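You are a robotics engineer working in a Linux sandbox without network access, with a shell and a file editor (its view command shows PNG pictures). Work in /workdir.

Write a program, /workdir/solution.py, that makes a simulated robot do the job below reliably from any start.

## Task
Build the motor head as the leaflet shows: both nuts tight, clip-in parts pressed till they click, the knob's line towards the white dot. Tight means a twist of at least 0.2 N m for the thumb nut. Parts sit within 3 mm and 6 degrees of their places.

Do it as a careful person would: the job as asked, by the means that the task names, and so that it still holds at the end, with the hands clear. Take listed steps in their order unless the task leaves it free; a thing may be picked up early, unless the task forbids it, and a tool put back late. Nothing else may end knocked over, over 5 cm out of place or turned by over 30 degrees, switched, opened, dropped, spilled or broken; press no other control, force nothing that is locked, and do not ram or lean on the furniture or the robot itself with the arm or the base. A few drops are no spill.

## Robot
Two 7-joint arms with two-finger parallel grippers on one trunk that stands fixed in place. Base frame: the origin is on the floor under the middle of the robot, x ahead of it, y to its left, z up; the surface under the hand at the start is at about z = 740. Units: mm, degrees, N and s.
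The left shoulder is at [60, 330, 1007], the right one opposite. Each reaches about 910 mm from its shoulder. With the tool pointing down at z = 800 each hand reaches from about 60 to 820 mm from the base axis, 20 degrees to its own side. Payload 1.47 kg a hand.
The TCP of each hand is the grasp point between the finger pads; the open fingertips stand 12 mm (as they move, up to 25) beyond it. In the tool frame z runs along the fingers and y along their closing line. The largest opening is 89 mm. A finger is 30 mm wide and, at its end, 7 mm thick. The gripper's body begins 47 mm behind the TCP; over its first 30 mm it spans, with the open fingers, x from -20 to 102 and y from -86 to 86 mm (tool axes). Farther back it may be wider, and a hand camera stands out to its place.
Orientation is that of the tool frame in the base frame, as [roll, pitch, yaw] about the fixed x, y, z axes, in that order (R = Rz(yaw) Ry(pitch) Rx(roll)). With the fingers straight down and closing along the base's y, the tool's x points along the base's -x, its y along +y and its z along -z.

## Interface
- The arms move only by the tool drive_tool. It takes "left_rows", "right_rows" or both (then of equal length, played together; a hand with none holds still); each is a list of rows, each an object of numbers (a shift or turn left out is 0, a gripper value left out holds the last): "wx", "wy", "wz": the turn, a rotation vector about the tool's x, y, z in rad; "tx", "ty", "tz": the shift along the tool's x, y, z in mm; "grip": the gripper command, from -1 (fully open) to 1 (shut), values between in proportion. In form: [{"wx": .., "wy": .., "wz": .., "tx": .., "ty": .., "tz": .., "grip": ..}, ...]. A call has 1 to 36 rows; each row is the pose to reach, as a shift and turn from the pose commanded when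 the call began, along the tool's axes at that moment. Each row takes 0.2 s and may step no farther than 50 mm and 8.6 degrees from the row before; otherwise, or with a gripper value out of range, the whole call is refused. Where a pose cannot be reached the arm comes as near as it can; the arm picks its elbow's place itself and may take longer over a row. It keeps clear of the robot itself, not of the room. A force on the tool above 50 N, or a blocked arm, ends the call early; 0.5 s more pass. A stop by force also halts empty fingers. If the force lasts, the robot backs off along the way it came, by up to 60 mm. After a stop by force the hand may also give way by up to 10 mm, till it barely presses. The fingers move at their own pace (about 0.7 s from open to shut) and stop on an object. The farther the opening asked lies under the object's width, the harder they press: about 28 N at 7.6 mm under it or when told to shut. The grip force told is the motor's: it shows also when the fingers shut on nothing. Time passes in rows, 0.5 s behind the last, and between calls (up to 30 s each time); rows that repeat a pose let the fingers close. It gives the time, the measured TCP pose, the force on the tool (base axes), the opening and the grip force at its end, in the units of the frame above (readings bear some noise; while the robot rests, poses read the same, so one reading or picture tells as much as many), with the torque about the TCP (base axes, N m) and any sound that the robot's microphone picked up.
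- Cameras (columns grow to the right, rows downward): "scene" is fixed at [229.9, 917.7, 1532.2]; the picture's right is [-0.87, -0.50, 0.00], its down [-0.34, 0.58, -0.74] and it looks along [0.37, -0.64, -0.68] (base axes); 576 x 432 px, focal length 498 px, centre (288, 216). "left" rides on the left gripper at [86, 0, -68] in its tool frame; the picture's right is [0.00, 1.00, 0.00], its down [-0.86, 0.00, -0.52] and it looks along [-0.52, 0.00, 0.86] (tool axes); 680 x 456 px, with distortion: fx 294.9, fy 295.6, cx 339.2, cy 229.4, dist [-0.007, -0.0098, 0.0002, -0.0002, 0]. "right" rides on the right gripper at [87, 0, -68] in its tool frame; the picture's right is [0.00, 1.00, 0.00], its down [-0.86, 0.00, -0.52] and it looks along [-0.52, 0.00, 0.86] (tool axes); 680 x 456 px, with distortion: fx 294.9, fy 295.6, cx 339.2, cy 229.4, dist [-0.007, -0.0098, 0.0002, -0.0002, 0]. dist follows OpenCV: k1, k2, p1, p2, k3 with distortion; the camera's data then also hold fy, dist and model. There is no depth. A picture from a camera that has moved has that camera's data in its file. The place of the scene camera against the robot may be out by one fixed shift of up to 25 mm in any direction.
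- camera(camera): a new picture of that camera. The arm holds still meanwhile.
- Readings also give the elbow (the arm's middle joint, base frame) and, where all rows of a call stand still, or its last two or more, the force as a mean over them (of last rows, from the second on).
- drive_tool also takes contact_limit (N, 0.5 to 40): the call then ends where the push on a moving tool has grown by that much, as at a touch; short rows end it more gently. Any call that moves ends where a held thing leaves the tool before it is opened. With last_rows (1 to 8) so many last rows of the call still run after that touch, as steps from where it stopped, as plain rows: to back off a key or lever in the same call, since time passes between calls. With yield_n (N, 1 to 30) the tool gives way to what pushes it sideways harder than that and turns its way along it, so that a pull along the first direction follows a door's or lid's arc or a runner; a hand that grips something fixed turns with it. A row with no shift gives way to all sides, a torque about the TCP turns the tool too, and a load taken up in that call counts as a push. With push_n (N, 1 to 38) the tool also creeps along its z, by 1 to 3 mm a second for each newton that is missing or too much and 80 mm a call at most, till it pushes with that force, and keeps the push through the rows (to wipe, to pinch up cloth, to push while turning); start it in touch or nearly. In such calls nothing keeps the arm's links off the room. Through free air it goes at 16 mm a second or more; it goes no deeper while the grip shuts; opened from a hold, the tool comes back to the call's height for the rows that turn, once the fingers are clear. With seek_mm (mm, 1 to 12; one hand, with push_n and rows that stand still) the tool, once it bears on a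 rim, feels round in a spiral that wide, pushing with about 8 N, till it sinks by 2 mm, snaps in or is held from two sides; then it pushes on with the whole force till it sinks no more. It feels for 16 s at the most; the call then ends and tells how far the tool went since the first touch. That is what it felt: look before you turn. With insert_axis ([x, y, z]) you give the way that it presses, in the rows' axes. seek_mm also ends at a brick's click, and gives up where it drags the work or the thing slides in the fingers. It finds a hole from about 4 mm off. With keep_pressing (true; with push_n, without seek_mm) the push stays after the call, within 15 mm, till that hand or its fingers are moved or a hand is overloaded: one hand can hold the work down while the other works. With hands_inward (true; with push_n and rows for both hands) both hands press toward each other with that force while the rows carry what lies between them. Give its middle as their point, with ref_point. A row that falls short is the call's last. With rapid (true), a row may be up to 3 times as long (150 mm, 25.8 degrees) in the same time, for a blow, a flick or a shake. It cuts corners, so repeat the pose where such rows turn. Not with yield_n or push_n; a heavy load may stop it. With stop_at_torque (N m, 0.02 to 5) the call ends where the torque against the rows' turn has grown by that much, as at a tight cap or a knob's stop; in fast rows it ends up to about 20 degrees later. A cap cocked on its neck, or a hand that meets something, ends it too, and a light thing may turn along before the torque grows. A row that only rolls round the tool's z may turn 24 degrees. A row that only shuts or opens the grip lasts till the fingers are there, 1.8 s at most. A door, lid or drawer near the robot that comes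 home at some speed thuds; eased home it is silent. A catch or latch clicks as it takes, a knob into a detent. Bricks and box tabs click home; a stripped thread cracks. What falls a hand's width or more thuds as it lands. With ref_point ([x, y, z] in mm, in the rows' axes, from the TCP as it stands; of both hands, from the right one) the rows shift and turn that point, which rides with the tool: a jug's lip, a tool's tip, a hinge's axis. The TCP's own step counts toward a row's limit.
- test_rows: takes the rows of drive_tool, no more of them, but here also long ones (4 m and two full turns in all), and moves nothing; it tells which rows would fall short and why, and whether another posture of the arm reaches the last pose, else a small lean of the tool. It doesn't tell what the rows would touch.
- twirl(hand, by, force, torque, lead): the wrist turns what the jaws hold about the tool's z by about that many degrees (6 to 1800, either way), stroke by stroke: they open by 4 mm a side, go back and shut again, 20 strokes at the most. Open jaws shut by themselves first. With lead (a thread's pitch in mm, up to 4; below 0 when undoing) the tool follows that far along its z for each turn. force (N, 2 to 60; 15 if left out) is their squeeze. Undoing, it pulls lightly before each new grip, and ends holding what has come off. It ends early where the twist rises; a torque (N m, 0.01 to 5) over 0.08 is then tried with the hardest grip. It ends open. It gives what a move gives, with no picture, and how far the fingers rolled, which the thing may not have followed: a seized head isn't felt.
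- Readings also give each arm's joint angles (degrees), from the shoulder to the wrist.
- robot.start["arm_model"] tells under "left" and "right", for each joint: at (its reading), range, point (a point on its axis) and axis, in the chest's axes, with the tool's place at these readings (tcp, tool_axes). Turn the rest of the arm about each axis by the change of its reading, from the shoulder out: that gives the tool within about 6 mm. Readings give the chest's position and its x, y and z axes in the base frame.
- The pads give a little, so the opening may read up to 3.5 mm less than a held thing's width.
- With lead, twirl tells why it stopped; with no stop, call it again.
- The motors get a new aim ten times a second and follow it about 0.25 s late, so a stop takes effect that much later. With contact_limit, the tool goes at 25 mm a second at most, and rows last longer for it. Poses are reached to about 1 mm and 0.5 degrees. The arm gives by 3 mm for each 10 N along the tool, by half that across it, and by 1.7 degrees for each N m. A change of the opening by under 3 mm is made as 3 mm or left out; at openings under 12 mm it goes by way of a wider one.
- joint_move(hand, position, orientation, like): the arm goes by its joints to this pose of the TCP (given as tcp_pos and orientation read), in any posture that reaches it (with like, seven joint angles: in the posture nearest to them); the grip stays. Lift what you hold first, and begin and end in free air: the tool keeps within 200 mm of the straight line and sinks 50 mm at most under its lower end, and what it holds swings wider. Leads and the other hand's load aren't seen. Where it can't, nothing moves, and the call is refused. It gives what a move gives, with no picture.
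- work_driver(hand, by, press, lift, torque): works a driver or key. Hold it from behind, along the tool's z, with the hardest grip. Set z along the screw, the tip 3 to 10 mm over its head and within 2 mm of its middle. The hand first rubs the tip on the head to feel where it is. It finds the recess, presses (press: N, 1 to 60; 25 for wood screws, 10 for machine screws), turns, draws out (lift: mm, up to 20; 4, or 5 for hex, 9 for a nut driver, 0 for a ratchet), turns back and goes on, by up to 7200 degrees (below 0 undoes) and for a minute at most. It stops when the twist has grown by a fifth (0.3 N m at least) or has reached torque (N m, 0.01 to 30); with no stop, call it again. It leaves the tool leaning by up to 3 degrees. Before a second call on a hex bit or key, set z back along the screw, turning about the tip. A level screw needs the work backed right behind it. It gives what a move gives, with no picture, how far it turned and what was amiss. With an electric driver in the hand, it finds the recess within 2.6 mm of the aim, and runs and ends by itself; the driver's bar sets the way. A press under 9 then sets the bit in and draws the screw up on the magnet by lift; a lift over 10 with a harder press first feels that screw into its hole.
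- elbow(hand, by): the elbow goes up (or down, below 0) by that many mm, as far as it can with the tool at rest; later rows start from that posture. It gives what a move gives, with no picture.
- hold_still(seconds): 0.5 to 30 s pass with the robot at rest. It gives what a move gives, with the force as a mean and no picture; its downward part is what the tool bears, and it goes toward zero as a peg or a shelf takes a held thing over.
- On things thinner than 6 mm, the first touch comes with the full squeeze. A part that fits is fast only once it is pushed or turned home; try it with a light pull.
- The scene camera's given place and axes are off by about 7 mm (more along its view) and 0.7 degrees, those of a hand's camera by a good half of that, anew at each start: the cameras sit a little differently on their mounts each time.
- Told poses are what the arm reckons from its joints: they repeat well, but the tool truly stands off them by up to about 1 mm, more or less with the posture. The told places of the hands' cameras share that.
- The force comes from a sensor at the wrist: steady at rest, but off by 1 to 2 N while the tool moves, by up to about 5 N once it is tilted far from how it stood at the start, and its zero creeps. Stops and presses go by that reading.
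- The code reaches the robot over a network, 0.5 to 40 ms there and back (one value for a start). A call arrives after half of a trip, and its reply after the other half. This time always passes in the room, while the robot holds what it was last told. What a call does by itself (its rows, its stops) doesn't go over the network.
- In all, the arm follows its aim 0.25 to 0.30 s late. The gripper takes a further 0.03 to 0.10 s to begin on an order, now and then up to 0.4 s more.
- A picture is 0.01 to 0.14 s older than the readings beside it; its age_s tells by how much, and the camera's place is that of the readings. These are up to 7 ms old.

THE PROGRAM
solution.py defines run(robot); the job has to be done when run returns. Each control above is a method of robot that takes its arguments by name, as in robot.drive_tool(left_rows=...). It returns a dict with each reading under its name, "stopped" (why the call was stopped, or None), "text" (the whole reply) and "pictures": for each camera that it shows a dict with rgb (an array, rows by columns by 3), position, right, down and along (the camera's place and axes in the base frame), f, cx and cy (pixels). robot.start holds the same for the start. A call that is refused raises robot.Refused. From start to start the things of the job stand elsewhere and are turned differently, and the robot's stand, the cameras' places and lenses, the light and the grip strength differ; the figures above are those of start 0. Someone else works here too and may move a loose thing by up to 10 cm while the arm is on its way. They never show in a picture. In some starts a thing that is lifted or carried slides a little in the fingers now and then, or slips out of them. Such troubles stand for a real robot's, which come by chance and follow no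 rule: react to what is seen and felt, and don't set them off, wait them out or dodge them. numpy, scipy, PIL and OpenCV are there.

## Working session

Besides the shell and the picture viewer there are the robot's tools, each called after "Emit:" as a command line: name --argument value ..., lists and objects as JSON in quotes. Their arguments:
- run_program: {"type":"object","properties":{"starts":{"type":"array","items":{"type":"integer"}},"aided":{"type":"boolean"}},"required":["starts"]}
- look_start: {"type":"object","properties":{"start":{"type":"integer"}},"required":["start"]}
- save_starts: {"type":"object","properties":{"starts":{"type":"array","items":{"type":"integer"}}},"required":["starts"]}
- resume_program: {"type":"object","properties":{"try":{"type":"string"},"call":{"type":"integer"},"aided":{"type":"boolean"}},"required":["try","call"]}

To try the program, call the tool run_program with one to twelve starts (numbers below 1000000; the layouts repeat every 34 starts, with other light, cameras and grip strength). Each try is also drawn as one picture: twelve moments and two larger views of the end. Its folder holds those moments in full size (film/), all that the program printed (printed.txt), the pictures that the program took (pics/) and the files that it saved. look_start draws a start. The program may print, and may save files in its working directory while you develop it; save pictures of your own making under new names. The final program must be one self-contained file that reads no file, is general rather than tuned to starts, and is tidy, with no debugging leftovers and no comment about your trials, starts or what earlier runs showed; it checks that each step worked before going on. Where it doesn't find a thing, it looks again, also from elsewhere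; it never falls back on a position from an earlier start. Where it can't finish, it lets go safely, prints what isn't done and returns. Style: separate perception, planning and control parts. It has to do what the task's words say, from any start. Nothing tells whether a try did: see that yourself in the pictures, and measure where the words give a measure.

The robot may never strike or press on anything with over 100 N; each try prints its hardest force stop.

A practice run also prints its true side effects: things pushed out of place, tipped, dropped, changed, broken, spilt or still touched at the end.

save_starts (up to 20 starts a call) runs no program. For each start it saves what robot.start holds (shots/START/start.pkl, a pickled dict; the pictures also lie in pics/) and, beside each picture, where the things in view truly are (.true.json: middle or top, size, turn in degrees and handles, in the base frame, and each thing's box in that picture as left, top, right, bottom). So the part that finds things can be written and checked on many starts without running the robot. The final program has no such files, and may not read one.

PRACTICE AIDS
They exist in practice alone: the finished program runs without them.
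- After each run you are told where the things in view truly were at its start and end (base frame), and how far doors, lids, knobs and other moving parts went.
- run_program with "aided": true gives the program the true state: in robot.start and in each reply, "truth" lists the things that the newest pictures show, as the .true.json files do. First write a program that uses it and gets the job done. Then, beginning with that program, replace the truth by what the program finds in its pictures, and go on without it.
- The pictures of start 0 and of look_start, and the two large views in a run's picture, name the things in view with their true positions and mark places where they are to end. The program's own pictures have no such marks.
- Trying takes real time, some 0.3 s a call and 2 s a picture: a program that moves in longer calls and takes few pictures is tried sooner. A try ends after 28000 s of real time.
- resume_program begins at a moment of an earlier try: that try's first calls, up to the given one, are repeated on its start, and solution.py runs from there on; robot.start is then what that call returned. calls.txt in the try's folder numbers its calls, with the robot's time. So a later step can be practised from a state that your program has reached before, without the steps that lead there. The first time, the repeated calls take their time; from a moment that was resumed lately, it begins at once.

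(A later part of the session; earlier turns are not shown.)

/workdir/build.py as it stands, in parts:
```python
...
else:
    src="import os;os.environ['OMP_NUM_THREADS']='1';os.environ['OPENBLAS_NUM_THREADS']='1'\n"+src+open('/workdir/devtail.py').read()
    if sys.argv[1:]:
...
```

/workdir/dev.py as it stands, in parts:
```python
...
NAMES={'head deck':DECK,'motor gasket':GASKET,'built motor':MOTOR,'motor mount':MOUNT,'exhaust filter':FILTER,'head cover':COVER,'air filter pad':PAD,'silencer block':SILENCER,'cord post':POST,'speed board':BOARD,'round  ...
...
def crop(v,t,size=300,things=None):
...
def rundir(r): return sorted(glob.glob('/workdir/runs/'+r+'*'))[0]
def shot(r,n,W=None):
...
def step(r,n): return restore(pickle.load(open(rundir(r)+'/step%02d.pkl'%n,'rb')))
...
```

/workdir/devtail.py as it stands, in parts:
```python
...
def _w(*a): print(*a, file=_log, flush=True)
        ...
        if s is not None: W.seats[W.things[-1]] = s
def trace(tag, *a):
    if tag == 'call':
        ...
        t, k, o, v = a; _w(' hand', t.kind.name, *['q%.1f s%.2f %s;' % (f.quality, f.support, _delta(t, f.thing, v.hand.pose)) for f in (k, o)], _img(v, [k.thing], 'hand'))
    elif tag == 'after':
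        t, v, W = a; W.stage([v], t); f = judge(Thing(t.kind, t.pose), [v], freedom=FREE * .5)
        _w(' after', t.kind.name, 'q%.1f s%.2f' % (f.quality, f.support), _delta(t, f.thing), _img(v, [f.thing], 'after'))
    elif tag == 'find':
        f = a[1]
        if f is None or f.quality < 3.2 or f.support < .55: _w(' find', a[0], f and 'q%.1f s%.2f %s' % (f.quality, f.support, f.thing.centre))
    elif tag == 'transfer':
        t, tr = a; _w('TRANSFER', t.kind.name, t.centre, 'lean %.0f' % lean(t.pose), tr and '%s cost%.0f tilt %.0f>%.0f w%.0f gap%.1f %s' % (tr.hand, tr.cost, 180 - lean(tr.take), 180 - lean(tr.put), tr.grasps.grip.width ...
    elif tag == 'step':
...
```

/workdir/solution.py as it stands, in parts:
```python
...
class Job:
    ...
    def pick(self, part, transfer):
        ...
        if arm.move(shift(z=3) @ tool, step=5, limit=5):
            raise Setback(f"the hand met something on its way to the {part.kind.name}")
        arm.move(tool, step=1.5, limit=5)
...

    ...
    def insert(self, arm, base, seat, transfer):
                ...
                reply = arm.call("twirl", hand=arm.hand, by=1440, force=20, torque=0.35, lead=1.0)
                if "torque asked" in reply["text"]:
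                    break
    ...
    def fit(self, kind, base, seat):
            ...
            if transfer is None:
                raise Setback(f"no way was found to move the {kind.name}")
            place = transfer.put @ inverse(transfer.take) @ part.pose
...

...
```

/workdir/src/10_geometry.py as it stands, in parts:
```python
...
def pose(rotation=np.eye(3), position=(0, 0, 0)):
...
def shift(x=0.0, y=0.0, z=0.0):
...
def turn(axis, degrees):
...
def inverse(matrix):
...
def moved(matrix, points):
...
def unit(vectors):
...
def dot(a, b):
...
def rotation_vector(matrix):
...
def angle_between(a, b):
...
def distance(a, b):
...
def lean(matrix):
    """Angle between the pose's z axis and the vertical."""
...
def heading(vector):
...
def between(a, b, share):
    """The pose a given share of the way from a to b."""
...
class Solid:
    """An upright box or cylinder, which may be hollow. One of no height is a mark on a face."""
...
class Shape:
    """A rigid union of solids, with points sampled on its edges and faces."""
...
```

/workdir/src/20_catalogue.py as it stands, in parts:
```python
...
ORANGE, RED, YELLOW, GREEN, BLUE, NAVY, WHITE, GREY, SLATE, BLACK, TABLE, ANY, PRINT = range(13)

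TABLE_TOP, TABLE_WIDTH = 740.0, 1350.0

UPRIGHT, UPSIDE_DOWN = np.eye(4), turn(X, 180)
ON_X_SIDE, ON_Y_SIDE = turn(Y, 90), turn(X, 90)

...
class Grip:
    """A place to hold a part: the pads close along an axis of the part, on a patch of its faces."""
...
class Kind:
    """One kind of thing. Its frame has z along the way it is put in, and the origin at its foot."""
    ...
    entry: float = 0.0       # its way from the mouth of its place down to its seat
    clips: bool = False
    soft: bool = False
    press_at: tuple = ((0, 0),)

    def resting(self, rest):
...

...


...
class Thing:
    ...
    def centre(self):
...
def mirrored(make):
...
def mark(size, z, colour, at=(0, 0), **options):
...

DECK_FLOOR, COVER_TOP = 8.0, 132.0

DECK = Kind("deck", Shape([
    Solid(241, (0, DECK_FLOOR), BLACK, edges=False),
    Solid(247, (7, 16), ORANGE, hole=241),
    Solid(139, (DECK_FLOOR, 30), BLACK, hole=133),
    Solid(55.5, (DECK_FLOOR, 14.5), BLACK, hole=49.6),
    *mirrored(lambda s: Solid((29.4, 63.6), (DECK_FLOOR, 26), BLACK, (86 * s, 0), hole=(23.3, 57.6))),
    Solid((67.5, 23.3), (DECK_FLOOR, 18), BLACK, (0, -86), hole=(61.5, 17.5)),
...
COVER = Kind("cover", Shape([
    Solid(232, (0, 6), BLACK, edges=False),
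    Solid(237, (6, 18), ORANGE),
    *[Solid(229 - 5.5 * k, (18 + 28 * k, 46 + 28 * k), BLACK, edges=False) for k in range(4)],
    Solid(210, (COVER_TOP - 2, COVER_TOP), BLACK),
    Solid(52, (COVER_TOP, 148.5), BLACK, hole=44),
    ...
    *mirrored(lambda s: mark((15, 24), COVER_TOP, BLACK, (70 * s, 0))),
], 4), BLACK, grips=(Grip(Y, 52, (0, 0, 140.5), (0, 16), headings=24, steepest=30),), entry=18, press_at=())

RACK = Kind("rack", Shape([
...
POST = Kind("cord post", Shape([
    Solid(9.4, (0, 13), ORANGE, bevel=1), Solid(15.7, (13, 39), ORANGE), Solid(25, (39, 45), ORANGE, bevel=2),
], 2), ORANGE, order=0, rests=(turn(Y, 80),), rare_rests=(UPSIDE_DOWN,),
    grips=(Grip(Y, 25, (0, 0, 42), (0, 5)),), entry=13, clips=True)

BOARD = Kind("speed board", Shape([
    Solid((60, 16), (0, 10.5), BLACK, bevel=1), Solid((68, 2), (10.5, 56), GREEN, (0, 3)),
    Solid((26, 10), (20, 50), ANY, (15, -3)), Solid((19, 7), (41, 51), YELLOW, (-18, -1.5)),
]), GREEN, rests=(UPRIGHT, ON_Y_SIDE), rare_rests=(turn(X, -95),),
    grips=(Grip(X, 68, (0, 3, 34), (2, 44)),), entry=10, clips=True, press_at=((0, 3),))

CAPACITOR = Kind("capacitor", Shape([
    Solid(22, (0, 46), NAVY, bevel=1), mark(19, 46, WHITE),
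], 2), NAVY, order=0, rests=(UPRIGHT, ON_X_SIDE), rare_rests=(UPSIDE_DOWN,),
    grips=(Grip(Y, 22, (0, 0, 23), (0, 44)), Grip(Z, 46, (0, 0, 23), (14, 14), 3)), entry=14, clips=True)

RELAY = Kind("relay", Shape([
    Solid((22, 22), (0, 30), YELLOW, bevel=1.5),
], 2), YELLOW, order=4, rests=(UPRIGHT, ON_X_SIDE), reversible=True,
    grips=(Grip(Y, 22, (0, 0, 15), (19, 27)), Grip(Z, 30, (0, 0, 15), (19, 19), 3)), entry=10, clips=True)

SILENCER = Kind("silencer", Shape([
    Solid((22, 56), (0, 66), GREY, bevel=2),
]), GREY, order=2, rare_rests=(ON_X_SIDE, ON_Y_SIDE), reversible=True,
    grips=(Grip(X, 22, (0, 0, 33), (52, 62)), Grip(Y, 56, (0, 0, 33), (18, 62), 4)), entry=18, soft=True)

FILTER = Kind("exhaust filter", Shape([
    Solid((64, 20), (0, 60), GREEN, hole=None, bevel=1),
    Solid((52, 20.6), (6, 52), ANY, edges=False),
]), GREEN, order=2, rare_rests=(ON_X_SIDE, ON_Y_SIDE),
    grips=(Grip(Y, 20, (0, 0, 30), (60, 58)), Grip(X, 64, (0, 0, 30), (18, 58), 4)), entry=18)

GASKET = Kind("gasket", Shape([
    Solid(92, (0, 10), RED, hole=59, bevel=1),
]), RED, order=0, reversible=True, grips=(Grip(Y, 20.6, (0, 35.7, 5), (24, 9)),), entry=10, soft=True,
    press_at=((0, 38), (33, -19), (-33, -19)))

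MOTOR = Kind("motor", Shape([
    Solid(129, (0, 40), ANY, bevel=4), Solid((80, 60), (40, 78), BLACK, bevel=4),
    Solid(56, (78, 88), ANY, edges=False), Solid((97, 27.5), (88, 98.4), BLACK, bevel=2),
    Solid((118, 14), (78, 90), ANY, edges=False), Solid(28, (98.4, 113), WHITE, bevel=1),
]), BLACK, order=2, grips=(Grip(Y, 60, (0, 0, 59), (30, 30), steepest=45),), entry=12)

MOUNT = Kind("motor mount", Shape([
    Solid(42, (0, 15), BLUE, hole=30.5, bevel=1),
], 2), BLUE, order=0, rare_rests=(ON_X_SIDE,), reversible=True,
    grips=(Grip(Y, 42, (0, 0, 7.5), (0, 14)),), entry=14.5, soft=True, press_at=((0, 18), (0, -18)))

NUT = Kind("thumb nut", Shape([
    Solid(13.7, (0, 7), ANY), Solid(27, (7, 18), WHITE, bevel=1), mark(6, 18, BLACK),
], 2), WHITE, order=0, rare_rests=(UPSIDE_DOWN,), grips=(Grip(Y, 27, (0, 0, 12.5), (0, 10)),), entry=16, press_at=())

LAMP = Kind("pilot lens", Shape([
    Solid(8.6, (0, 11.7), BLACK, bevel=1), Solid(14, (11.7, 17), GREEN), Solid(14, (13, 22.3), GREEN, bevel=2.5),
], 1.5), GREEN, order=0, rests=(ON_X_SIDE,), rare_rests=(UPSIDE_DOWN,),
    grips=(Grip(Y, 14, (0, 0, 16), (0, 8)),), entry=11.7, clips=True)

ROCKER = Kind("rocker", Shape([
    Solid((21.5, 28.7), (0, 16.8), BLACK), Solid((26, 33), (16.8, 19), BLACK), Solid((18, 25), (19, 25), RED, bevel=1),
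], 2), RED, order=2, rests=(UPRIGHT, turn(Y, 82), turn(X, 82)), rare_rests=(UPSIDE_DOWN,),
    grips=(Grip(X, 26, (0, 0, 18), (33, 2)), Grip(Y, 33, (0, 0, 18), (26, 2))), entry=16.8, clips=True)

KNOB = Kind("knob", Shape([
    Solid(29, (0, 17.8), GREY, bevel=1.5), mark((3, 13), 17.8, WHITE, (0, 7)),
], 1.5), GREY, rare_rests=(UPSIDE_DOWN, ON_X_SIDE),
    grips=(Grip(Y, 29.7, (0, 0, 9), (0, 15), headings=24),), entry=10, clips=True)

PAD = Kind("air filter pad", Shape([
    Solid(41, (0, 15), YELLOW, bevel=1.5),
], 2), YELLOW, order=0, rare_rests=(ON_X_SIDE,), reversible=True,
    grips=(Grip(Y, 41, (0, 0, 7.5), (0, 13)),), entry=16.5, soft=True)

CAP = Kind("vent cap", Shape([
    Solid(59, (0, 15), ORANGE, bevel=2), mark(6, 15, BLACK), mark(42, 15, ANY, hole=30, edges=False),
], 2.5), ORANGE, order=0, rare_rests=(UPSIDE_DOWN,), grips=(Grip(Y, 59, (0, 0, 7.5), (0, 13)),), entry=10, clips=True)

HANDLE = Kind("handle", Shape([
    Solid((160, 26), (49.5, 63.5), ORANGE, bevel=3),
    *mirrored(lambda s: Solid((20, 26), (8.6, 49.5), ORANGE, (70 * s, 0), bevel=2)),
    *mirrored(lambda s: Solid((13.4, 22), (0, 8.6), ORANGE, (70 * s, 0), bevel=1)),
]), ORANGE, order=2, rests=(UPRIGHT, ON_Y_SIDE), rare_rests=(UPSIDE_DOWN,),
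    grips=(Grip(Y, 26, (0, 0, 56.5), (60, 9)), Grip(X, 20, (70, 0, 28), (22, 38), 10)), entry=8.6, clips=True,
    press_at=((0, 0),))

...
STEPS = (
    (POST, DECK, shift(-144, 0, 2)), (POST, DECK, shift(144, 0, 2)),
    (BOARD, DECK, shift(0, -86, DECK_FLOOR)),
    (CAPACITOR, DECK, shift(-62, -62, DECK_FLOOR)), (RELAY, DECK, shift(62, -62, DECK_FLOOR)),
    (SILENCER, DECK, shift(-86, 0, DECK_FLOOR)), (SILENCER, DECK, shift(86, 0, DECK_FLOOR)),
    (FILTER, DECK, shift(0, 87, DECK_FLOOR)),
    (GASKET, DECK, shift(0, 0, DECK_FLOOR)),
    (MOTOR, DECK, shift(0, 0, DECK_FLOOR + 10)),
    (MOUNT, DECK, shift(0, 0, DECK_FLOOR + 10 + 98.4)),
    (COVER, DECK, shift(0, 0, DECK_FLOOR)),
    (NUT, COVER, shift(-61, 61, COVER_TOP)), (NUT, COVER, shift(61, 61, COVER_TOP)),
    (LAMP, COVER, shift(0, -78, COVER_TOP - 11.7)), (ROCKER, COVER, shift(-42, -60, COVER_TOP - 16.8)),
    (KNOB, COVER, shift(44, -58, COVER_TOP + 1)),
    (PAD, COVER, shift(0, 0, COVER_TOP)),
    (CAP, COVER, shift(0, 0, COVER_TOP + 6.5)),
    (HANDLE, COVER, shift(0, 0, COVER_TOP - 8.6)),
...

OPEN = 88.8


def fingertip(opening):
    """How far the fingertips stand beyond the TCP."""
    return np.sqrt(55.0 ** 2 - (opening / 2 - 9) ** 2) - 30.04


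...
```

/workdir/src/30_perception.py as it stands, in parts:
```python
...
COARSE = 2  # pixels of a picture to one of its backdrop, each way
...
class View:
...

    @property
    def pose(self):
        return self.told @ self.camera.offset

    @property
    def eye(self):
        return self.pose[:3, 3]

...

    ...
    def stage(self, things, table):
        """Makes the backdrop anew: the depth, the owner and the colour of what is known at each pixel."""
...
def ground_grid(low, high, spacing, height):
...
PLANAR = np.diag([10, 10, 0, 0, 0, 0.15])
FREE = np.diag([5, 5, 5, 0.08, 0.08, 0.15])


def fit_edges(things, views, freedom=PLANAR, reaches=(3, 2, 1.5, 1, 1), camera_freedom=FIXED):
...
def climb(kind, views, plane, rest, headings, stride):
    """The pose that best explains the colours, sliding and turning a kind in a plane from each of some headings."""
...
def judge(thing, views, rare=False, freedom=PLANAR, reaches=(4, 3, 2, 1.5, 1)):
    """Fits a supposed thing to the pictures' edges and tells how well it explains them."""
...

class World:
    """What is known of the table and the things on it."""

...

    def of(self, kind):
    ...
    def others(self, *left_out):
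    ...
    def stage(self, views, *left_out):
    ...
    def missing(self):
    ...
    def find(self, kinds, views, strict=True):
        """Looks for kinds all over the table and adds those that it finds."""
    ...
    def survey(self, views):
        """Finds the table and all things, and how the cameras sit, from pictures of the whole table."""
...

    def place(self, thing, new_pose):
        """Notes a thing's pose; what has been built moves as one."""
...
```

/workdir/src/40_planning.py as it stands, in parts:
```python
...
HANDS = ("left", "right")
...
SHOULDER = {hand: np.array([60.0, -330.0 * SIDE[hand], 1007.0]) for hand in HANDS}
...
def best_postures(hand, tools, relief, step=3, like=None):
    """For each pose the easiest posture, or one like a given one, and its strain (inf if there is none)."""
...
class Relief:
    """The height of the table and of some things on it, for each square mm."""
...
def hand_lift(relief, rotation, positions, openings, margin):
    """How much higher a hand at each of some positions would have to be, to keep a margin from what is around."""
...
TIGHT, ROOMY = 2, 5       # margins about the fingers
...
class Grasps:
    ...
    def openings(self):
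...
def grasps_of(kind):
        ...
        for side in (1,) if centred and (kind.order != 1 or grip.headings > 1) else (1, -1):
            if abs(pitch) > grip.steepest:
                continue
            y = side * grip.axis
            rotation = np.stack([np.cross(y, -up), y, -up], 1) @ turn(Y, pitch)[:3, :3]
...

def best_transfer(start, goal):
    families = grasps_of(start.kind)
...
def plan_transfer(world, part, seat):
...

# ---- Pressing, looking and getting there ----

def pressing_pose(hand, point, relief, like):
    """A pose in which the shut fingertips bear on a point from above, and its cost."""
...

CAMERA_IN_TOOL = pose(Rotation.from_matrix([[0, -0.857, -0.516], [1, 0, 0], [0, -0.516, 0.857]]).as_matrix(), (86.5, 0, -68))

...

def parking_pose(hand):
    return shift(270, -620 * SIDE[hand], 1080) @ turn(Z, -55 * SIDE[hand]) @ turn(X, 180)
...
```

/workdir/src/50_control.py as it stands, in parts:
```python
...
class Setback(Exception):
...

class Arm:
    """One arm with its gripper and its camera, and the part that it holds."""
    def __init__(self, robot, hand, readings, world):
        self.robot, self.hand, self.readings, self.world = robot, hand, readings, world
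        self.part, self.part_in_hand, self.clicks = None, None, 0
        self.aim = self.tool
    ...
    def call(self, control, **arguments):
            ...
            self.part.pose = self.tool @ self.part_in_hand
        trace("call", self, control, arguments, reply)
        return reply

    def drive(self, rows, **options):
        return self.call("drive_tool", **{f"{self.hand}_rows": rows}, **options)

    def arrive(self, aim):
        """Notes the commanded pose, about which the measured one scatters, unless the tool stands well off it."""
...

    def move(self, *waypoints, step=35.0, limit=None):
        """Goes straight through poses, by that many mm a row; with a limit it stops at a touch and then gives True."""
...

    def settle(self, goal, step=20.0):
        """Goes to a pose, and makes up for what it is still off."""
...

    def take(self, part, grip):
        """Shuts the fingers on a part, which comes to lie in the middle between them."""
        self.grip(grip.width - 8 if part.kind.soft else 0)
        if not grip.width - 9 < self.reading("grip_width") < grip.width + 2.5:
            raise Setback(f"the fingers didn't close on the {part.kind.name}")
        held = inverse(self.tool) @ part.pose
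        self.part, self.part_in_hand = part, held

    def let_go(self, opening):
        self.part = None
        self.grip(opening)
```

```bash
cd /workdir && ./py - <<'E'
import re
p='src/20_catalogue.py';s=open(p).read()
def rep(a,b):
    global s
    assert s.count(a)==1,(a,s.count(a));s=s.replace(a,b)
rep('''    clips: bool = False
    soft: bool = False
    press_at: tuple = ((0, 0),)
''','''    squeeze: float = OPEN    # how far under its width the jaws are told to shut
    push: float = 0.0        # the most force with which the fingertips press it home; 0 if it is set down by hand
    push_point: tuple = (0, 0)
    push_opening: int = 0    # of the fingers as they press
    clips: bool = False
''')
rep('''TABLE_TOP, TABLE_WIDTH = 740.0, 1350.0
''','''TABLE_TOP, TABLE_WIDTH = 740.0, 1350.0
OPEN = 88.8
CLIP = dict(clips=True, push=45.0)
''')
rep('''OPEN = 88.8


def fingertip''','''
def fingertip''')
rep('''DECK_FLOOR, COVER_TOP = 8.0, 132.0''','''DECK_FLOOR, WELL_FLOOR, COVER_TOP = 8.0, 12.0, 132.0''')
rep('''    Solid(55.5, (DECK_FLOOR, 14.5), BLACK, hole=49.6),
''','''    Solid(133, (DECK_FLOOR, WELL_FLOOR), BLACK, edges=False),
    Solid(55.5, (WELL_FLOOR, 14.5), BLACK, hole=49.6),
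''')
rep('entry=18, press_at=())','entry=18)')
rep('entry=13, clips=True','entry=13, **CLIP')
rep('entry=10, clips=True, press_at=((0, 3),))','entry=10, push_point=(0, 3), **CLIP)')
rep('entry=14, clips=True','entry=14, **CLIP')
rep('(19, 19), 3)), entry=10, clips=True','(19, 19), 3)), entry=10, **CLIP')
rep('entry=18, soft=True','entry=18,\n    squeeze=6, push=6')
rep('(18, 58), 4)), entry=18)','(18, 58), 4)), entry=18,\n    push=30)')
rep('''entry=10, soft=True,
    press_at=((0, 38), (33, -19), (-33, -19)))''','entry=8, squeeze=6)')
a=s.index('MOTOR = Kind');b=s.index('MOUNT = Kind')
s=s[:a]+'''MOTOR = Kind("motor", Shape([
    Solid(129.4, (0, 39), ANY), Solid(122.2, (39, 44.5), ANY),
    Solid((80, 44), (44.5, 78), BLACK, edges=False), Solid((62, 60), (44.5, 78), BLACK, edges=False),
    Solid(56, (78, 88), ANY, edges=False), Solid((118, 14), (78, 90), ANY, edges=False),
    Solid((95.5, 27), (88, 98), BLACK, bevel=1), *mirrored(lambda s: Solid(9, (98, 100), WHITE, (37 * s, 0))),
    Solid(29.6, (98, 112.5), ANY, bevel=0.8), mark(27, 112.5, WHITE, edges=False),
], 2.5), BLACK, order=2, grips=(Grip(Y, 60, (0, 0, 61), (30, 30), steepest=45),), entry=9, push=10)

'''+s[b:]
rep('entry=14.5, soft=True, press_at=((0, 18), (0, -18)))','entry=14.5, squeeze=2, push=30, push_opening=31)')
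rep('entry=16, press_at=())','entry=16, push=3)')
rep('entry=11.7, clips=True','entry=11.7, **CLIP')
rep('entry=16.8, clips=True','entry=14.5, **CLIP')
rep('headings=24),), entry=10, clips=True','headings=24),), entry=10, **CLIP')
rep('entry=16.5, soft=True','entry=16.5, squeeze=5, push=6')
rep('(0, 13)),), entry=10, clips=True','(0, 13)),), entry=10, **CLIP')
rep('''entry=8.6, clips=True,
    press_at=((0, 0),))''','entry=8.6, **CLIP)')
rep('''(GASKET, DECK, shift(0, 0, DECK_FLOOR)),
    (MOTOR, DECK, shift(0, 0, DECK_FLOOR + 10)),
    (MOUNT, DECK, shift(0, 0, DECK_FLOOR + 10 + 98.4)),''','''(GASKET, DECK, shift(0, 0, WELL_FLOOR)),
    (MOTOR, DECK, shift(0, 0, WELL_FLOOR + 9.5)),
    (MOUNT, MOTOR, shift(0, 0, 98)),''')
rep('COVER_TOP - 16.8','COVER_TOP - 15')
rep('COVER_TOP + 6.5','COVER_TOP + 6')
open(p,'w').write(s)
E
cat > /tmp/t.py <<'E'
from dev import *
ims=[]
for n in range(449,458):
    if not os.path.exists(rundir('021_start38')+'/c%04d.pkl'%n): continue
    W,v,d=shot('021_start38',n);t=W.things[d['held']];W.stage([v],t)
    axes=v.hand.pose[:3,:3]
    for fr,re_ in (([2,.4,2,.004,.05,.004],(4,3,2,1.5,1)),([3,.4,3,.004,.1,.004],(10,7,5,3,2,1.5,1,1))):
        f=judge(Thing(t.kind,t.pose),[v],freedom=np.kron(np.eye(2),axes)@np.diag(fr),reaches=re_)
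        print(n,'q%.1f s%.2f'%(f.quality,f.support),axes.T@(f.thing.centre-t.centre),np.degrees(axes.T@rotation_vector(f.thing.pose@inverse(t.pose))))
    ims.append(crop(v,f.thing,500))
sheet(ims,3,'v/a.png')
E
./py /tmp/t.py;awk '/^STEP 9 /,/^STEP 10 /' runs/021_start38/log.txt | grep '#' | cut -c1-130 | sed 's/The call was stopped.*//' | sed -n 4,14p
```

```text
449 q2.6 s0.43 [-1.55  0.32  1.14] [0.17 0.31 0.14]
449 q2.6 s0.45 [ 3.23  0.28 -1.05] [-0.2   0.86  0.02]
453 q2.3 s0.42 [ 1.76 -0.2  -0.5 ] [-0.05  1.29 -0.11]
453 q2.9 s0.62 [ 3.56 -0.41 -2.07] [-0.06 -0.73  0.15]
455 q2.3 s0.27 [-0.2   0.23  0.41] [-0.09  0.62 -0.04]
455 q3.5 s0.73 [ 4.   -0.46 -2.65] [ 0.08 -0.96  0.16]
  #440 765s l drive 6r tx=17.12 ty=0.69 tz=63.49 wx=0.07 wz=0.25  p[701.  26. 871.] F[0.1 1.  0.2] w88.8  
  #441 camera
  #442 767s l drive 2r grip=-0.58  p[701.   26.1 871. ] F[0.2 0.9 0.2] w70.0  
  #443 768s l drive 2r tx=-4.04 ty=-0.64 tz=1.08 wx=-0.01 wz=-0.02  p[700.8  22.3 870.7] F[0.5 1.  0.4] w70.0  
  #444 770s l drive 9r tx=9.58 tz=35.74 contact_limit=5 p[700.9  22.4 833.9] F[0.4 1.1 0.6] w70.0  
  #445 771s l drive 3r tx=0.78 tz=2.90 contact_limit=5 p[701.2  22.1 830.7] F[0.4 1.2 0.7] w70.0  
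  #446 772s l drive 2r grip=1.00  p[700.5  22.2 830.5] F[0.1 2.6 1.4] w59.2  
  #447 774s l drive 4r tx=-5.18 tz=-19.32  p[700.5  21.6 850.2] F[  0.2   0.8 -11.2] w59.2  
  #448 777s l drive 9r tx=-37.38 ty=-6.89 tz=-156.45 wx=0.00  p[ 693.9   24.8 1011.3] F[  0.3   1.1 -10.8] w59.2  
  #449 camera
  #450 779s l joint dq3 p[ 684.6   90.5 1012. ] F[  0.4   0.8 -11.2] w59.2  
```

```bash
cd /workdir && cat > /tmp/t.py <<'E'
from dev import *
W=step('021_start36',5);t=W.of(RELAY)[0];rel=Relief(W.others(t));print(t.pose)
point=moved(t.pose,(0,0,30));print(point)
E
./py /tmp/t.py
```

```text
[[  0.    -1.    -0.   593.2 ]
 [ -1.    -0.    -0.   165.86]
 [ -0.    -0.    -1.   778.  ]
 [  0.     0.     0.     1.  ]]
[593.2  165.86 748.  ]
```

```bash
cd /workdir
./py - <<'E'
def edit(p):
    s=open(p).read()
    def rep(a,b):
        nonlocal s
        assert s.count(a)==1,(a,s.count(a));s=s.replace(a,b);open(p,'w').write(s)
    def cut(a,b,new):
        nonlocal s
        i=s.index(a);j=s.index(b,i) if b else len(s);s=s[:i]+new+s[j:];open(p,'w').write(s)
    return rep,cut
import inspect
open('/workdir/ed.py','w').write('''def edit(p):
    import glob
    p=glob.glob('/workdir/src/%s*'%p)[0] if p[0].isdigit() else p
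    def rep(a,b):
        s=open(p).read();assert s.count(a)==1,(a,s.count(a));open(p,'w').write(s.replace(a,b))
    def cut(a,b,new):
        s=open(p).read();assert s.count(a)==1,(a,s.count(a));i=s.index(a);j=s.index(b,i+1) if b else len(s);open(p,'w').write(s[:i]+new+s[j:])
    return rep,cut
''')
rep,cut=edit('src/40_planning.py')
rep('''            if abs(pitch) > grip.steepest:
                continue
''','''            if abs(pitch) > grip.steepest or grip.axis is Z and not 0 <= pitch < 360 / (kind.order or 360):
                continue
''')
cut('def pressing_pose','CAMERA_IN_TOOL =','''def pressing_pose(hand, point, opening, relief, like):
    """The pose in which the fingertips bear on a point from above; None if there is none."""
    tools = []
    for tilt, angle in itertools.product((0, 15, -15, 30), range(0, 360, 15)):
        edge = shift(15.5 * np.sign(tilt), 0, -fingertip(opening))
        tools.append(shift(*point) @ turn(Z, angle) @ turn(X, 180) @ turn(Y, tilt) @ edge)
    joints, strains = best_postures(hand, np.array(tools), relief, like=like)
    costs = strains + np.abs(joints - like).sum(1) / 60
    for k in np.flatnonzero(np.isfinite(costs)):
        tight, roomy = (hand_lift(relief, tools[k][:3, :3], tools[k][:3, 3], (opening,), m) for m in (TIGHT, ROOMY))
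        costs[k] += np.inf if tight > 0.5 else 3 * (roomy > 0) + (180 - lean(tools[k])) / 2
    return tools[costs.argmin()] if np.isfinite(costs.min()) else None


def next_offset(misses):
    """Where to feel next for a part's place: near where it was seen, off earlier misses, and towards the deeper ones."""
    spots = ground_grid((-5, -5), (5, 5), 0.25, 0).reshape(-1, 3)
    merit = -dot(spots, spots) / (2 * 1.6 ** 2)
    for offset, height in misses:
        square = dot(spots - offset, spots - offset)
        depth = np.clip(np.median([h for _, h in misses]) - height, -1, 2)
        merit += np.log(1 - 0.97 * np.exp(-square / (2 * 0.75 ** 2))) + 0.7 * depth * np.exp(-square / (2 * 1.5 ** 2))
    return spots[merit.argmax()]


''')
rep('''def parking_pose''','''def viewpoint(hand, point, side, relief, like):
    """A pose at the height of travel whose camera sees a place from about one side; None if there is none."""
    inward, height = unit((SHOULDER[hand] - point) * (1, 1, 0)), relief.level + 125 - point[2]
    pulls, bearings = np.array(list(itertools.product((0, 60, 130, 220, -80), range(0, 360, 30)))).T
    tools = np.array([looking_pose(point + 110 * turn(Z, side)[:3, 0] + pull * inward + height * Z, point, bearing)
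                      for pull, bearing in zip(pulls, bearings)])
    joints, strains = best_postures(hand, tools, relief, like=like)
    costs = strains + np.abs(joints - like).sum(1) / 60 + np.abs(pulls) / 12
    for k in np.argsort(costs)[:np.isfinite(costs).sum()]:
        if hand_lift(relief, tools[k][:3, :3], tools[k][:3, 3], (OPEN,), 12) < -10:
            return tools[k]
    return None


def parking_pose''')

rep,cut=edit('src/30_perception.py')
cut('    def place(self',None,'''    def loose(self):
        """The parts that are yet to be fitted."""
        return [thing for thing in self.things if thing.kind.grips and thing not in self.seats]

    def place(self, thing, new_pose):
        """Notes a thing's pose. The deck, and the cover on it, take along all that has been built."""
        built = [*self.seats, *self.of(DECK)]
        change = new_pose @ inverse(thing.pose)
        for other in built if thing in built and thing.kind in (DECK, COVER) else [thing]:
            other.pose = change @ other.pose

    def track(self, thing, views):
        """Fits a thing to fresh pictures near its known place; False if they don't show it there."""
        self.stage(views, thing)
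        plane = shift(*thing.centre)
        findings = [judge(Thing(thing.kind, thing.pose), views, reaches=(5, 3, 2, 1.5, 1, 1))]
        if findings[0].support < 0.7:
            for start in (thing.pose, climb(thing.kind, views, plane, inverse(plane) @ thing.pose, (0,), 5)):
                findings.append(judge(Thing(thing.kind, start), views, reaches=WIDE))
        best = max(findings, key=lambda f: f.support + 0.1 * f.quality)
        trace("track", thing, best, views)
        if not (best.credible or best.support > 0.55 and best.quality > 1.5):
            return False
        self.place(thing, best.thing.pose)
        return True

    def gone(self, view):
        """The loose things in whose places a picture shows the bare table."""
        self.stage([view])
        places = ((thing, view.colours[view.owner == id(thing)]) for thing in self.loose())
        return [thing for thing, colours in places if len(colours) > 30 and np.mean(colours == TABLE) > 0.75]

    def review(self, views):
        """Checks all things against fresh pictures, and looks in them for those that have gone."""
        self.stage(views)
        for thing in self.loose():
            seen = [view for view in views if (view.owner == id(thing)).sum() > 0.3 * apparent_area(thing, view)]
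            if len(seen) > 1 and not self.track(thing, seen):
                self.things.remove(thing)
        self.find(self.missing(), views)

    def seen_in_hand(self, part, view):
        """The part as a picture shows it between the fingers, where it can only slide and turn in the pads' plane."""
        self.stage([view], part)
        axes = view.hand.pose[:3, :3]
        freedom = np.kron(np.eye(2), axes) @ np.diag([2, 0.4, 2, 0.004, 0.05, 0.004])
        if part.kind.order == 1 and part.kind.grips[0].headings > 1:
            freedom[3:, 5] = 0.05 * part.pose[:3, 2]
        plane = pose(axes, part.centre) @ turn(X, 90)
        slid = climb(part.kind, [view], plane, inverse(plane) @ part.pose, (0, -15, 15), 2)
        kept = judge(Thing(part.kind, part.pose), [view], freedom=freedom)
        other = max((judge(Thing(part.kind, start), [view], freedom=1.5 * freedom, reaches=WIDE)
                     for start in (part.pose, slid)), key=lambda f: f.support)
        trace("hand", part, kept, other, view)
        return other if other.support > kept.support + 0.15 and other.gain > kept.gain else kept
''')
rep('''FREE = np.diag([5, 5, 5, 0.08, 0.08, 0.15])
''','''FREE = np.diag([5, 5, 5, 0.08, 0.08, 0.15])
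WIDE = (10, 7, 5, 3, 2, 1.5, 1, 1)
''')
rep('''class World:''','''def apparent_area(thing, view):
    """About how many cells of a picture's backdrop a thing would fill if nothing hid it."""
    shape = thing.kind.shape
    area = np.prod(np.sort(shape.high - shape.low)[:2])
    return area * (view.focal[0] / COARSE / np.linalg.norm(thing.centre - view.eye)) ** 2


class World:''')

rep,cut=edit('src/50_control.py')
rep('''    @property
    def opening(self):''','''    @property
    def force(self):
        return self.reading("ft_force")

    @property
    def opening(self):''')
rep('''        trace("call", self, control, arguments, reply)
        return reply
''','''        trace("call", self, control, arguments, reply)
        if self.part and self.reading("grip_width") < self.least_width:
            part, self.part, self.aim = self.part, None, self.tool
            self.world.things.remove(part)
            raise Setback(f"the {part.kind.name} slipped out of the fingers")
        return reply
''')
rep('''self.part, self.part_in_hand, self.clicks = None, None, 0''','''self.part, self.part_in_hand, self.least_width, self.clicks = None, None, 0.0, 0''')
cut('    def move(self','    def settle','''    def follow(self, waypoints, step, **options):
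        """Sends the commanded pose straight through poses, by that many mm a row; gives why it was stopped, if it was."""
        path = [self.aim]
        for goal in waypoints:
            start = path[-1]
            count = int(np.ceil(max(distance(start, goal) / step, angle_between(start, goal) / 6, 1)))
            path += [between(start, goal, (k + 1) / count) for k in range(count)]
        path.append(path[-1])
        for first in range(0, len(path) - 1, 36):
            leg = path[first:first + 37]
            changes = [inverse(leg[0]) @ goal for goal in leg[1:]]
            rows = [dict(zip(("tx", "ty", "tz", "wx", "wy", "wz"), map(float, [*c[:3, 3], *rotation_vector(c)])))
                    for c in changes]
            stopped, self.aim = self.drive(rows, **options)["stopped"], leg[-1]
            if stopped:
                way = unit(leg[-1][:3, 3] - leg[0][:3, 3])
                self.aim = shift(*way * dot(way, self.tool[:3, 3] - self.aim[:3, 3])) @ self.aim
                return stopped
        return None

    def move(self, *waypoints, step=35.0):
        """Goes straight through poses in free air."""
        stopped = self.follow(waypoints, step)
        self.arrive(self.aim)
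        if stopped:
            raise Setback(f"the {self.hand} arm was stopped: {stopped}")

    def feel(self, goal, limit, step=1.2):
        """Goes towards a pose till it is there or meets a force; tells whether it met one."""
        touched = bool(self.follow([goal], step, contact_limit=limit))
        if not touched:
            self.arrive(goal)
        return touched

    def press(self, most, done):
        """From a touch, bears straight down with a rising force till something is done, and eases off again."""
        rest, touch = self.force, self.aim
        for wanted in [force for force in (7, 14, 21, 28, 34, 40) if force < most] + [most]:
            change = GIVE * (self.force - rest - wanted * Z)
            if self.follow([shift(*change) @ self.aim], 1.2) or done():
                break
        self.move(shift(z=2) @ touch, step=4)

''')
cut('    def take(self','    def let_go','''    def take(self, part, grip):
        """Shuts the fingers on a part."""
        asked = max(grip.width - part.kind.squeeze, 0)
        self.grip(asked)
        width = self.reading("grip_width")
        if not grip.width - 9 < width < grip.width + 2.5:
            raise Setback(f"the fingers didn't close on the {part.kind.name}")
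        self.part, self.part_in_hand, self.least_width = part, inverse(self.tool) @ part.pose, width - 7

''')
rep('''class Arm:''','''GIVE = np.array([0.25, 0.25, 0.5])  # mm by which the arm yields to each N, sideways and upwards


class Arm:''')
E
cat > src/60_job.py <<'E'


# ======================================================================================
# The job
# ======================================================================================

# Where each camera stands for the first look round, where on the table it looks, and the bearing of the picture's top.
SURVEY = {
    "left": (((430, 120, 1060), (600, 180), -140), ((620, 0, 1120), (620, 60), -100), ((610, 180, 1130), (620, 180), 0),
             ((760, 430, 1110), (720, 430), 0), ((600, 680, 1110), (620, 620), 40), ((640, 400, 1120), (620, 330), 90),
             ((440, 500, 1100), (540, 500), 120)),
    "right": (((430, -200, 1060), (600, -150), 130), ((640, -20, 1120), (620, -60), 90), ((600, -100, 1130), (600, -60), 0),
              ((760, -230, 1110), (760, -230), 0), ((620, -400, 1110), (640, -330), -70),
              ((440, -330, 1100), (540, -300), -110)),
}

ATTEMPTS = 7       # at each step
MOVES = 5          # of a part in one attempt
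FEELS = 22         # for its place
SEATED = 1.8       # how far above its seat a part may be felt
NUT_TORQUE = 0.35  # N m


class Job:
    """Works through the leaflet."""

    def __init__(self, robot):
        self.world, readings = World(), dict(robot.start)
        self.arms = {hand: Arm(robot, hand, readings, self.world) for hand in HANDS}
        self.arm, self.origin = self.arms["left"], None

    def use(self, hand):
        """Gives an arm the table to itself, and parks the other; with no hand, both."""
        for other in self.arms.values():
            if other.hand != hand and distance(other.tool, parking_pose(other.hand)) > 20:
                other.rise()
                other.travel(parking_pose(other.hand))
        self.arm = self.arms.get(hand, self.arm)
        return self.arm

    # ---- Looking ----

    def look_round(self):
        views = []
        for hand, stations in SURVEY.items():
            arm = self.use(hand)
            arm.grip(OPEN)
            for eye, target, bearing in stations:
                arm.travel(looking_pose(eye, (*target, TABLE_TOP), bearing))
                views.append(arm.look())
        return views

    def look_about(self, place, first_side=0):
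        """Pictures of a place on the table from three sides."""
        point = np.array([*place[:2], TABLE_TOP])
        arm, views = self.use("left" if point[1] > 0 else "right"), []
        arm.grip(OPEN)
        for side in first_side + np.arange(0, 360, 120):
            tool = viewpoint(arm.hand, point, side, arm.relief(), arm.joints)
            if tool is not None:
                arm.travel(tool)
                views.append(arm.look())
        return views

    def watch(self, thing):
        """Takes a picture, and brings a thing's pose up to date by it."""
        view = self.arm.look()
        for other in self.world.gone(view):
            self.world.things.remove(other)
            raise Setback(f"the {other.kind.name} isn't where it was")
        if thing is not None and not self.world.track(thing, [view]):
            raise Setback(f"the {thing.kind.name} isn't where it was")
        return view

    def check_hold(self, view):
        """Notes how the part lies in the fingers, if a picture shows it to have shifted."""
        arm = self.arm
        found, kind = self.world.seen_in_hand(arm.part, view), arm.part.kind
        change = np.linalg.norm(moved(found.thing.pose, kind.shape.hull) - moved(arm.part.pose, kind.shape.hull), axis=1)
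        if found.support > 0.55 and (change.mean() > 2.5 or kind in (COVER, MOTOR, GASKET)):
            trace("slid", kind.name, change.mean())
            arm.part.pose, arm.part_in_hand = found.thing.pose, inverse(arm.tool) @ found.thing.pose

    # ---- Handling ----

    def pick(self, part, transfer):
        arm, planned = self.use(transfer.hand), part.pose
        grasp = inverse(planned) @ transfer.take
        arm.grip(OPEN)
        way = arm.hover(transfer.take)
        self.watch(part)
        tool = part.pose @ grasp
        height = max(40, hand_lift(Relief(self.world.things), tool[:3, :3], tool[:3, 3], (OPEN,), ROOMY) + 10)
        if distance(tool, transfer.take) < 8 and angle_between(tool, transfer.take) < 8:
            arm.move(*[rung for rung in way if rung[2, 3] > tool[2, 3] + height + 20], shift(z=height) @ tool)
            self.watch(part)
            tool = part.pose @ grasp
        if distance(tool, transfer.take) >= 8 or angle_between(tool, transfer.take) >= 8:
            raise Setback(f"the {part.kind.name} has moved")
        arm.grip(transfer.grasps.openings[1])
        arm.settle(shift(z=height) @ tool)
        if arm.feel(shift(z=3) @ tool, 5, step=5) or arm.feel(tool, 5) and distance(arm.tool, tool) > 2:
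            raise Setback(f"the hand met something on its way to the {part.kind.name}")
        arm.take(part, transfer.grasps.grip)
        self.origin = (part.pose, transfer.grasps)
        arm.move(shift(z=20) @ arm.aim, step=7)
        arm.rise()
        self.check_hold(arm.look())

    def release(self, grasps):
        arm = self.arm
        arm.let_go(grasps.openings[1])
        arm.move(shift(z=25) @ arm.aim, step=6)

    def put_down(self, place, grasps):
        arm = self.arm
        way = arm.hover(place @ inverse(arm.part_in_hand))
        self.check_hold(arm.look())
        tool = place @ inverse(arm.part_in_hand)
        arm.move(*[rung for rung in way if rung[2, 3] > tool[2, 3] + 40], shift(z=20) @ tool, step=25)
        arm.feel(shift(z=5) @ tool, 3, step=4) or arm.feel(shift(z=-6) @ tool, 3)
        self.release(grasps)
        arm.rise()

    def insert(self, base, seat, grasps):
        """Brings the held part over its seat, feels for the way in and lowers it; gives how high it still stands."""
        arm, kind = self.arm, self.arm.part.kind
        followed = None if kind is COVER else base
        way = arm.hover(base.pose @ seat @ inverse(arm.part_in_hand))
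        self.check_hold(self.watch(followed))
        tool = base.pose @ seat @ inverse(arm.part_in_hand)
        near = shift(z=kind.entry + 25) @ tool
        arm.move(*[rung for rung in way if rung[2, 3] > near[2, 3] + 20], near, step=20)
        self.check_hold(self.watch(followed))
        tool = base.pose @ seat @ inverse(arm.part_in_hand)
        gap = max(hand_lift(arm.relief(), tool[:3, :3], tool[:3, 3], grasps.openings, TIGHT) + 1.2, 0)
        if gap > kind.entry - 3:
            raise Setback(f"the {kind.name} lies badly in the fingers")
        bottom, misses = gap or -3, []
        arm.settle(shift(z=kind.entry + 9) @ tool)
        for _ in range(FEELS):
            aim = shift(*next_offset(misses)) @ tool
            if misses:
                arm.move(shift(z=3) @ arm.aim, shift(z=misses[-1][1] + 3) @ aim, step=3)
            arm.feel(shift(z=bottom) @ aim, 4)
            offset = arm.tool[:3, 3] - tool[:3, 3]
            trace("peck", kind.name, aim, tool, offset, gap)
            if offset[2] < max(kind.entry - 3.5, gap + 0.5):
                break
            misses.append(((offset + aim[:3, 3] - tool[:3, 3]) * (0.5, 0.5, 0), offset[2]))
        else:
            raise Setback(f"the {kind.name} didn't go into its place")
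        if offset[2] > gap + 1:
            arm.feel(shift(z=bottom - 3) @ aim, 12)
        trace("lowered", kind.name, arm.tool[2, 3] - tool[2, 3])
        return arm.tool[2, 3] - tool[2, 3]

    def tighten(self):
        arm = self.arm
        arm.part = None
        for _ in range(5):
            reply = arm.call("twirl", hand=arm.hand, by=1440, force=20, torque=NUT_TORQUE, lead=1.0)
            arm.aim = arm.tool
            if "torque asked" in reply["text"]:
                return
        raise Setback("the thumb nut didn't come tight")

    def press_home(self, part, seat, clicks):
        """Feels with the fingertips how high a part stands, and presses it till it is down and a clip has clicked."""
        arm, kind = self.arm, part.kind
        point = moved(seat, (*kind.push_point, kind.shape.high[2]))
        arm.rise()
        tool = pressing_pose(arm.hand, point, kind.push_opening, Relief(self.world.others(part)), arm.joints)
        if tool is None:
            raise Setback(f"the {kind.name} can't be reached to press it")
        arm.grip(kind.push_opening)
        way, near = arm.hover(tool), shift(z=kind.entry + 6) @ tool
        arm.move(*[rung for rung in way if rung[2, 3] > near[2, 3] + 20], near, step=25)
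        arm.settle(near)

        def height():
            return arm.tool[2, 3] - tool[2, 3]

        def done():
            return arm.clicks > clicks if kind.clips else height() < 0.5
        for last in (False, False, True):
            touched = arm.feel(shift(z=-6) @ tool, 3)
            trace("felt", kind.name, height(), arm.clicks - clicks)
            if not touched or height() > kind.entry - 1.5:
                break
            if height() < SEATED and (done() or not kind.clips):
                return
            if not last:
                arm.press(kind.push, done)
        trace("NOT-SEATED", kind.name, height())
        if kind in (RELAY,) and height() < SEATED:
            return
        part.pose = shift(z=max(height(), 0)) @ part.pose
        raise Setback(f"the {kind.name} isn't seated")

    # ---- The steps ----

    def fit(self, kind, base_kind, seat):
        """One attempt at a step."""
        world = self.world
        for _ in range(MOVES):
            parts = [part for part in world.loose() if part.kind is kind]
            if not parts or not world.of(base_kind):
                raise Setback(f"the {(base_kind if parts else kind).name} wasn't found")
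            base = world.of(base_kind)[0]
            part, transfer = choose_transfer(world, parts, base.pose @ seat)
            trace("transfer", part, transfer)
            if transfer is None:
                raise Setback(f"no way was found to move the {kind.name}")
            place = transfer.put @ inverse(transfer.take) @ part.pose
            if transfer.goal.entry:
                break
            self.pick(part, transfer)
            self.put_down(place, transfer.grasps)
        else:
            raise Setback(f"the {kind.name} didn't come to lie as planned")
        turned_seat = inverse(base.pose) @ place
        self.pick(part, transfer)
        clicks = self.arm.clicks
        height = self.insert(base, turned_seat, transfer.grasps)
        if kind is NUT:
            self.tighten()
        self.release(transfer.grasps)
        part.pose = base.pose @ turned_seat
        if kind.push:
            self.press_home(part, base.pose @ seat, clicks)
            self.arm.move(shift(z=20) @ self.arm.aim, step=7)
        world.seats[part] = turned_seat
        self.arm.rise()
        trace("after", part, self, base.pose @ seat)

    def recover(self, attempt):
        """Empties the hands, and finds out anew where things are."""
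        place = self.arm.tool[:3, 3]
        self.arm.move(shift(z=15) @ self.arm.tool, step=5)
        self.arm.rise()
        if self.arm.part:
            place = self.origin[0][:3, 3]
            self.put_down(*self.origin)
        views = self.look_about(place, 50 * attempt)
        self.world.review(views)
        if self.world.missing():
            self.world.review(views + self.look_round())

    def accomplish(self, step):
        for attempt in range(ATTEMPTS):
            try:
                if attempt:
                    self.recover(attempt)
                self.fit(*step)
                return True
            except Setback as setback:
                print(f"{step[0].name}: {setback}")
                trace("SETBACK", setback, self)
        return False

    def build(self, first=0):
        if not first:
            self.world.survey(self.look_round())
        for number, step in list(enumerate(STEPS))[first:]:
            trace("step", number, self)
            if not self.accomplish(step):
                print("Not done: " + ", ".join(kind.name for kind, _, _ in STEPS[number:]))
                break
        self.use(None)


def run(robot):
    Job(robot).build()
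E
./py - <<'E'
from ed import edit
rep,cut=edit('40')
rep('''# ---- Pressing, looking''','''def choose_transfer(world, parts, seat):
    """Of parts of one kind, the nearest that can be brought to a seat, and its first move."""
    for part in sorted(parts, key=lambda part: distance(part.pose, seat)):
        transfer = plan_transfer(world, part, seat)
        if transfer is not None:
            break
    return part, transfer


# ---- Pressing, looking''')
rep,cut=edit('devtail.py')
cut("    elif tag == 'after':","    elif tag == 'find'",'''    elif tag == 'after':
        t, job, seat = a; _truth(job, t)
    elif tag == 'SETBACK':
        _w('SETBACK', str(a[0])[:200], 'call', _n['calls']); _truth(a[1], None)
    elif tag == 'peck':
        n, aim, tool, off, gap = a; R = turn(Z, 90 - heading(tool[:3, 1]))[:3, :3]
        _w(' peck', n, 'aim', (R @ (aim - tool)[:3, 3])[:2], 'at', R @ off, 'gap %.1f' % gap)
''')
rep("def trace(tag",'''NAMES = {'head deck': DECK, 'motor gasket': GASKET, 'built motor': MOTOR, 'motor mount': MOUNT, 'exhaust filter': FILTER, 'head cover': COVER, 'air filter pad': PAD, 'silencer block': SILENCER, 'cord post': POST, 'speed board': BOARD, 'round capacitor': CAPACITOR, 'square relay': RELAY, 'thumb nut': NUT, 'red rocker': ROCKER, 'pilot lens': LAMP, 'speed knob': KNOB, 'air grille': CAP, 'clip-in handle': HANDLE}
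def _truth(job, part):
    """logs (aided runs only) where the part and anything that differs from the model truly is"""
    if 'truth' not in job.arm.robot.start: return
    r = job.arm.robot.camera(camera='scene'); _n['calls'] += 1; W = job.world
    tr = r['truth']; tr = tr['things'] if isinstance(tr, dict) else tr
    deck = [x for x in tr if x['name'] == 'head deck']
    for x in tr:
        k = NAMES.get(x['name']); c = np.array(x.get('centre') or x.get('top'), float); ts = W.of(k) if k else []
        if not k: continue
        t = min(ts, key=lambda t: np.linalg.norm(t.centre - c), default=None)
        if t is None or t is part or np.linalg.norm(t.centre - c) > 5:
            rel = turn(Z, -deck[0]['yaw'])[:3, :3] @ (c - deck[0]['centre']) + (0, 0, 78 - k.shape.centre[2]) if deck else c
            _w(' TRUE' if t is part else ' DIFF', k.name, c, 'in deck', rel.round(1), 'yaw %.0f tilt %.0f' % ((x['yaw'] - (deck[0]['yaw'] if deck else 0) + 180) % 360 - 180, x['tilt']), 'model off', t and (t.centre - c).round(1))
def trace(tag''')
E
./py build.py && timeout 1500 ./py t_plan.py 34 35 36 37
```

```text
34 post l5(35>45 w25 g0) 1s; post FAIL 1s; board r1(15>15 w68 g0) 0s; capacitor l4(0>0 w22 g0) l15(60>30 w22 g0) 2s; relay l10(15>15 w22 g0) l12(60>30 w22 g0) 2s; silencer l6(30>30 w22 g0) 1s; silencer r1(15>15 w22 g0) 0s; filter l6(0>0 w20 g0) 1s; gasket r12(0>0 w20 g0) 1s; motor l4(15>15 w60 g0) 0s; mount r6(30>30 w42 g0) 2s; cover l0(0>0 w52 g0) 1s; nut l0(0>0 w27 g0) 1s; nut l0(0>0 w27 g0) 1s; lens l30(0>90 w14 g3) 2s; rocker l2(0>0 w26 g5) 0s; knob l1(0>0 w29 g0) 1s; pad l15(0>0 w41 g8) 2s; cap l5(0>0 w59 g0) 1s; handle l0(0>0 w26 g0) 1s
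35 post l6(20>60 w25 g0) 1s; post l13(20>60 w25 g0) 1s; board r18(15>75 w68 g0) l1(15>15 w68 g0) 3s; capacitor l3(15>15 w22 g0) l19(60>30 w22 g0) 2s; relay r12(30>60 w22 g0) l4(15>15 w22 g0) 2s; silencer r5(0>0 w22 g0) 0s; silencer l3(30>30 w22 g0) l0(0>0 w22 g0) 2s; filter r6(15>15 w64 g0) 0s; gasket r19(30>30 w20 g0) 1s; motor r19(30>30 w60 g0) 0s; mount r5(15>15 w42 g0) 2s; cover l0(0>0 w52 g0) 0s; nut r0(0>0 w27 g0) 1s; nut l0(0>0 w27 g0) 1s; lens FAIL 9s; rocker l9(15>15 w26 g6) 0s; knob l3(15>15 w29 g0) 1s; pad l16(0>0 w41 g8) 2s; cap l6(0>0 w59 g0) 1s; handle l1(15>15 w26 g0) 0s
36 post l7(50>30 w25 g0) 1s; post l11(35>45 w25 g0) 1s; board r3(0>0 w68 g0) l19(60>30 w68 g0) 2s; capacitor r17(30>0 w46 g0) l17(30>60 w22 g0) 8s; relay r4(15>15 w22 g0) r9(60>30 w22 g0) l4(15>15 w22 g0) 7s; silencer l3(15>15 w22 g0) 0s; silencer r3(30>30 w22 g0) 0s; filter l9(15>15 w20 g9) 0s; gasket r7(15>15 w20 g0) l6(0>0 w20 g0) 3s; motor l8(15>15 w60 g0) 0s; mount l2(0>0 w42 g0) 2s; cover l1(15>15 w52 g0) 0s; nut l3(0>0 w27 g0) 1s; nut l7(0>0 w27 g0) 1s; lens l5(0>0 w14 g0) r22(0>90 w14 g3) 11s; rocker l4(0>0 w26 g5) 0s; knob l1(0>0 w29 g0) 1s; pad l15(0>0 w41 g8) 2s; cap l5(0>0 w59 g0) 1s; handle r24(60>30 w20 g0) 1s
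37 post FAIL 1s; post l7(50>30 w25 g0) 1s; board l3(0>0 w68 g0) l20(60>30 w68 g1) 3s; capacitor l3(15>15 w22 g0) r19(60>30 w22 g0) 2s; relay l15(30>60 w22 g0) l4(15>15 w22 g0) 2s; silencer l0(0>0 w22 g0) 0s; silencer l0(15>15 w22 g0) 0s; filter r6(15>15 w64 g0) 0s; gasket r0(0>0 w20 g0) l6(0>0 w20 g0) 3s; motor l16(30>30 w60 g3) 0s; mount l6(30>30 w42 g0) 2s; cover l1(15>15 w52 g0) 1s; nut l1(0>0 w27 g0) 1s; nut l0(0>0 w27 g0) 1s; lens FAIL 9s; rocker l4(0>0 w26 g5) 0s; knob l1(0>0 w29 g0) 1s; pad l16(0>0 w41 g8) 2s; cap l6(0>0 w59 g0) 1s; handle l0(0>0 w26 g0) 0s
```

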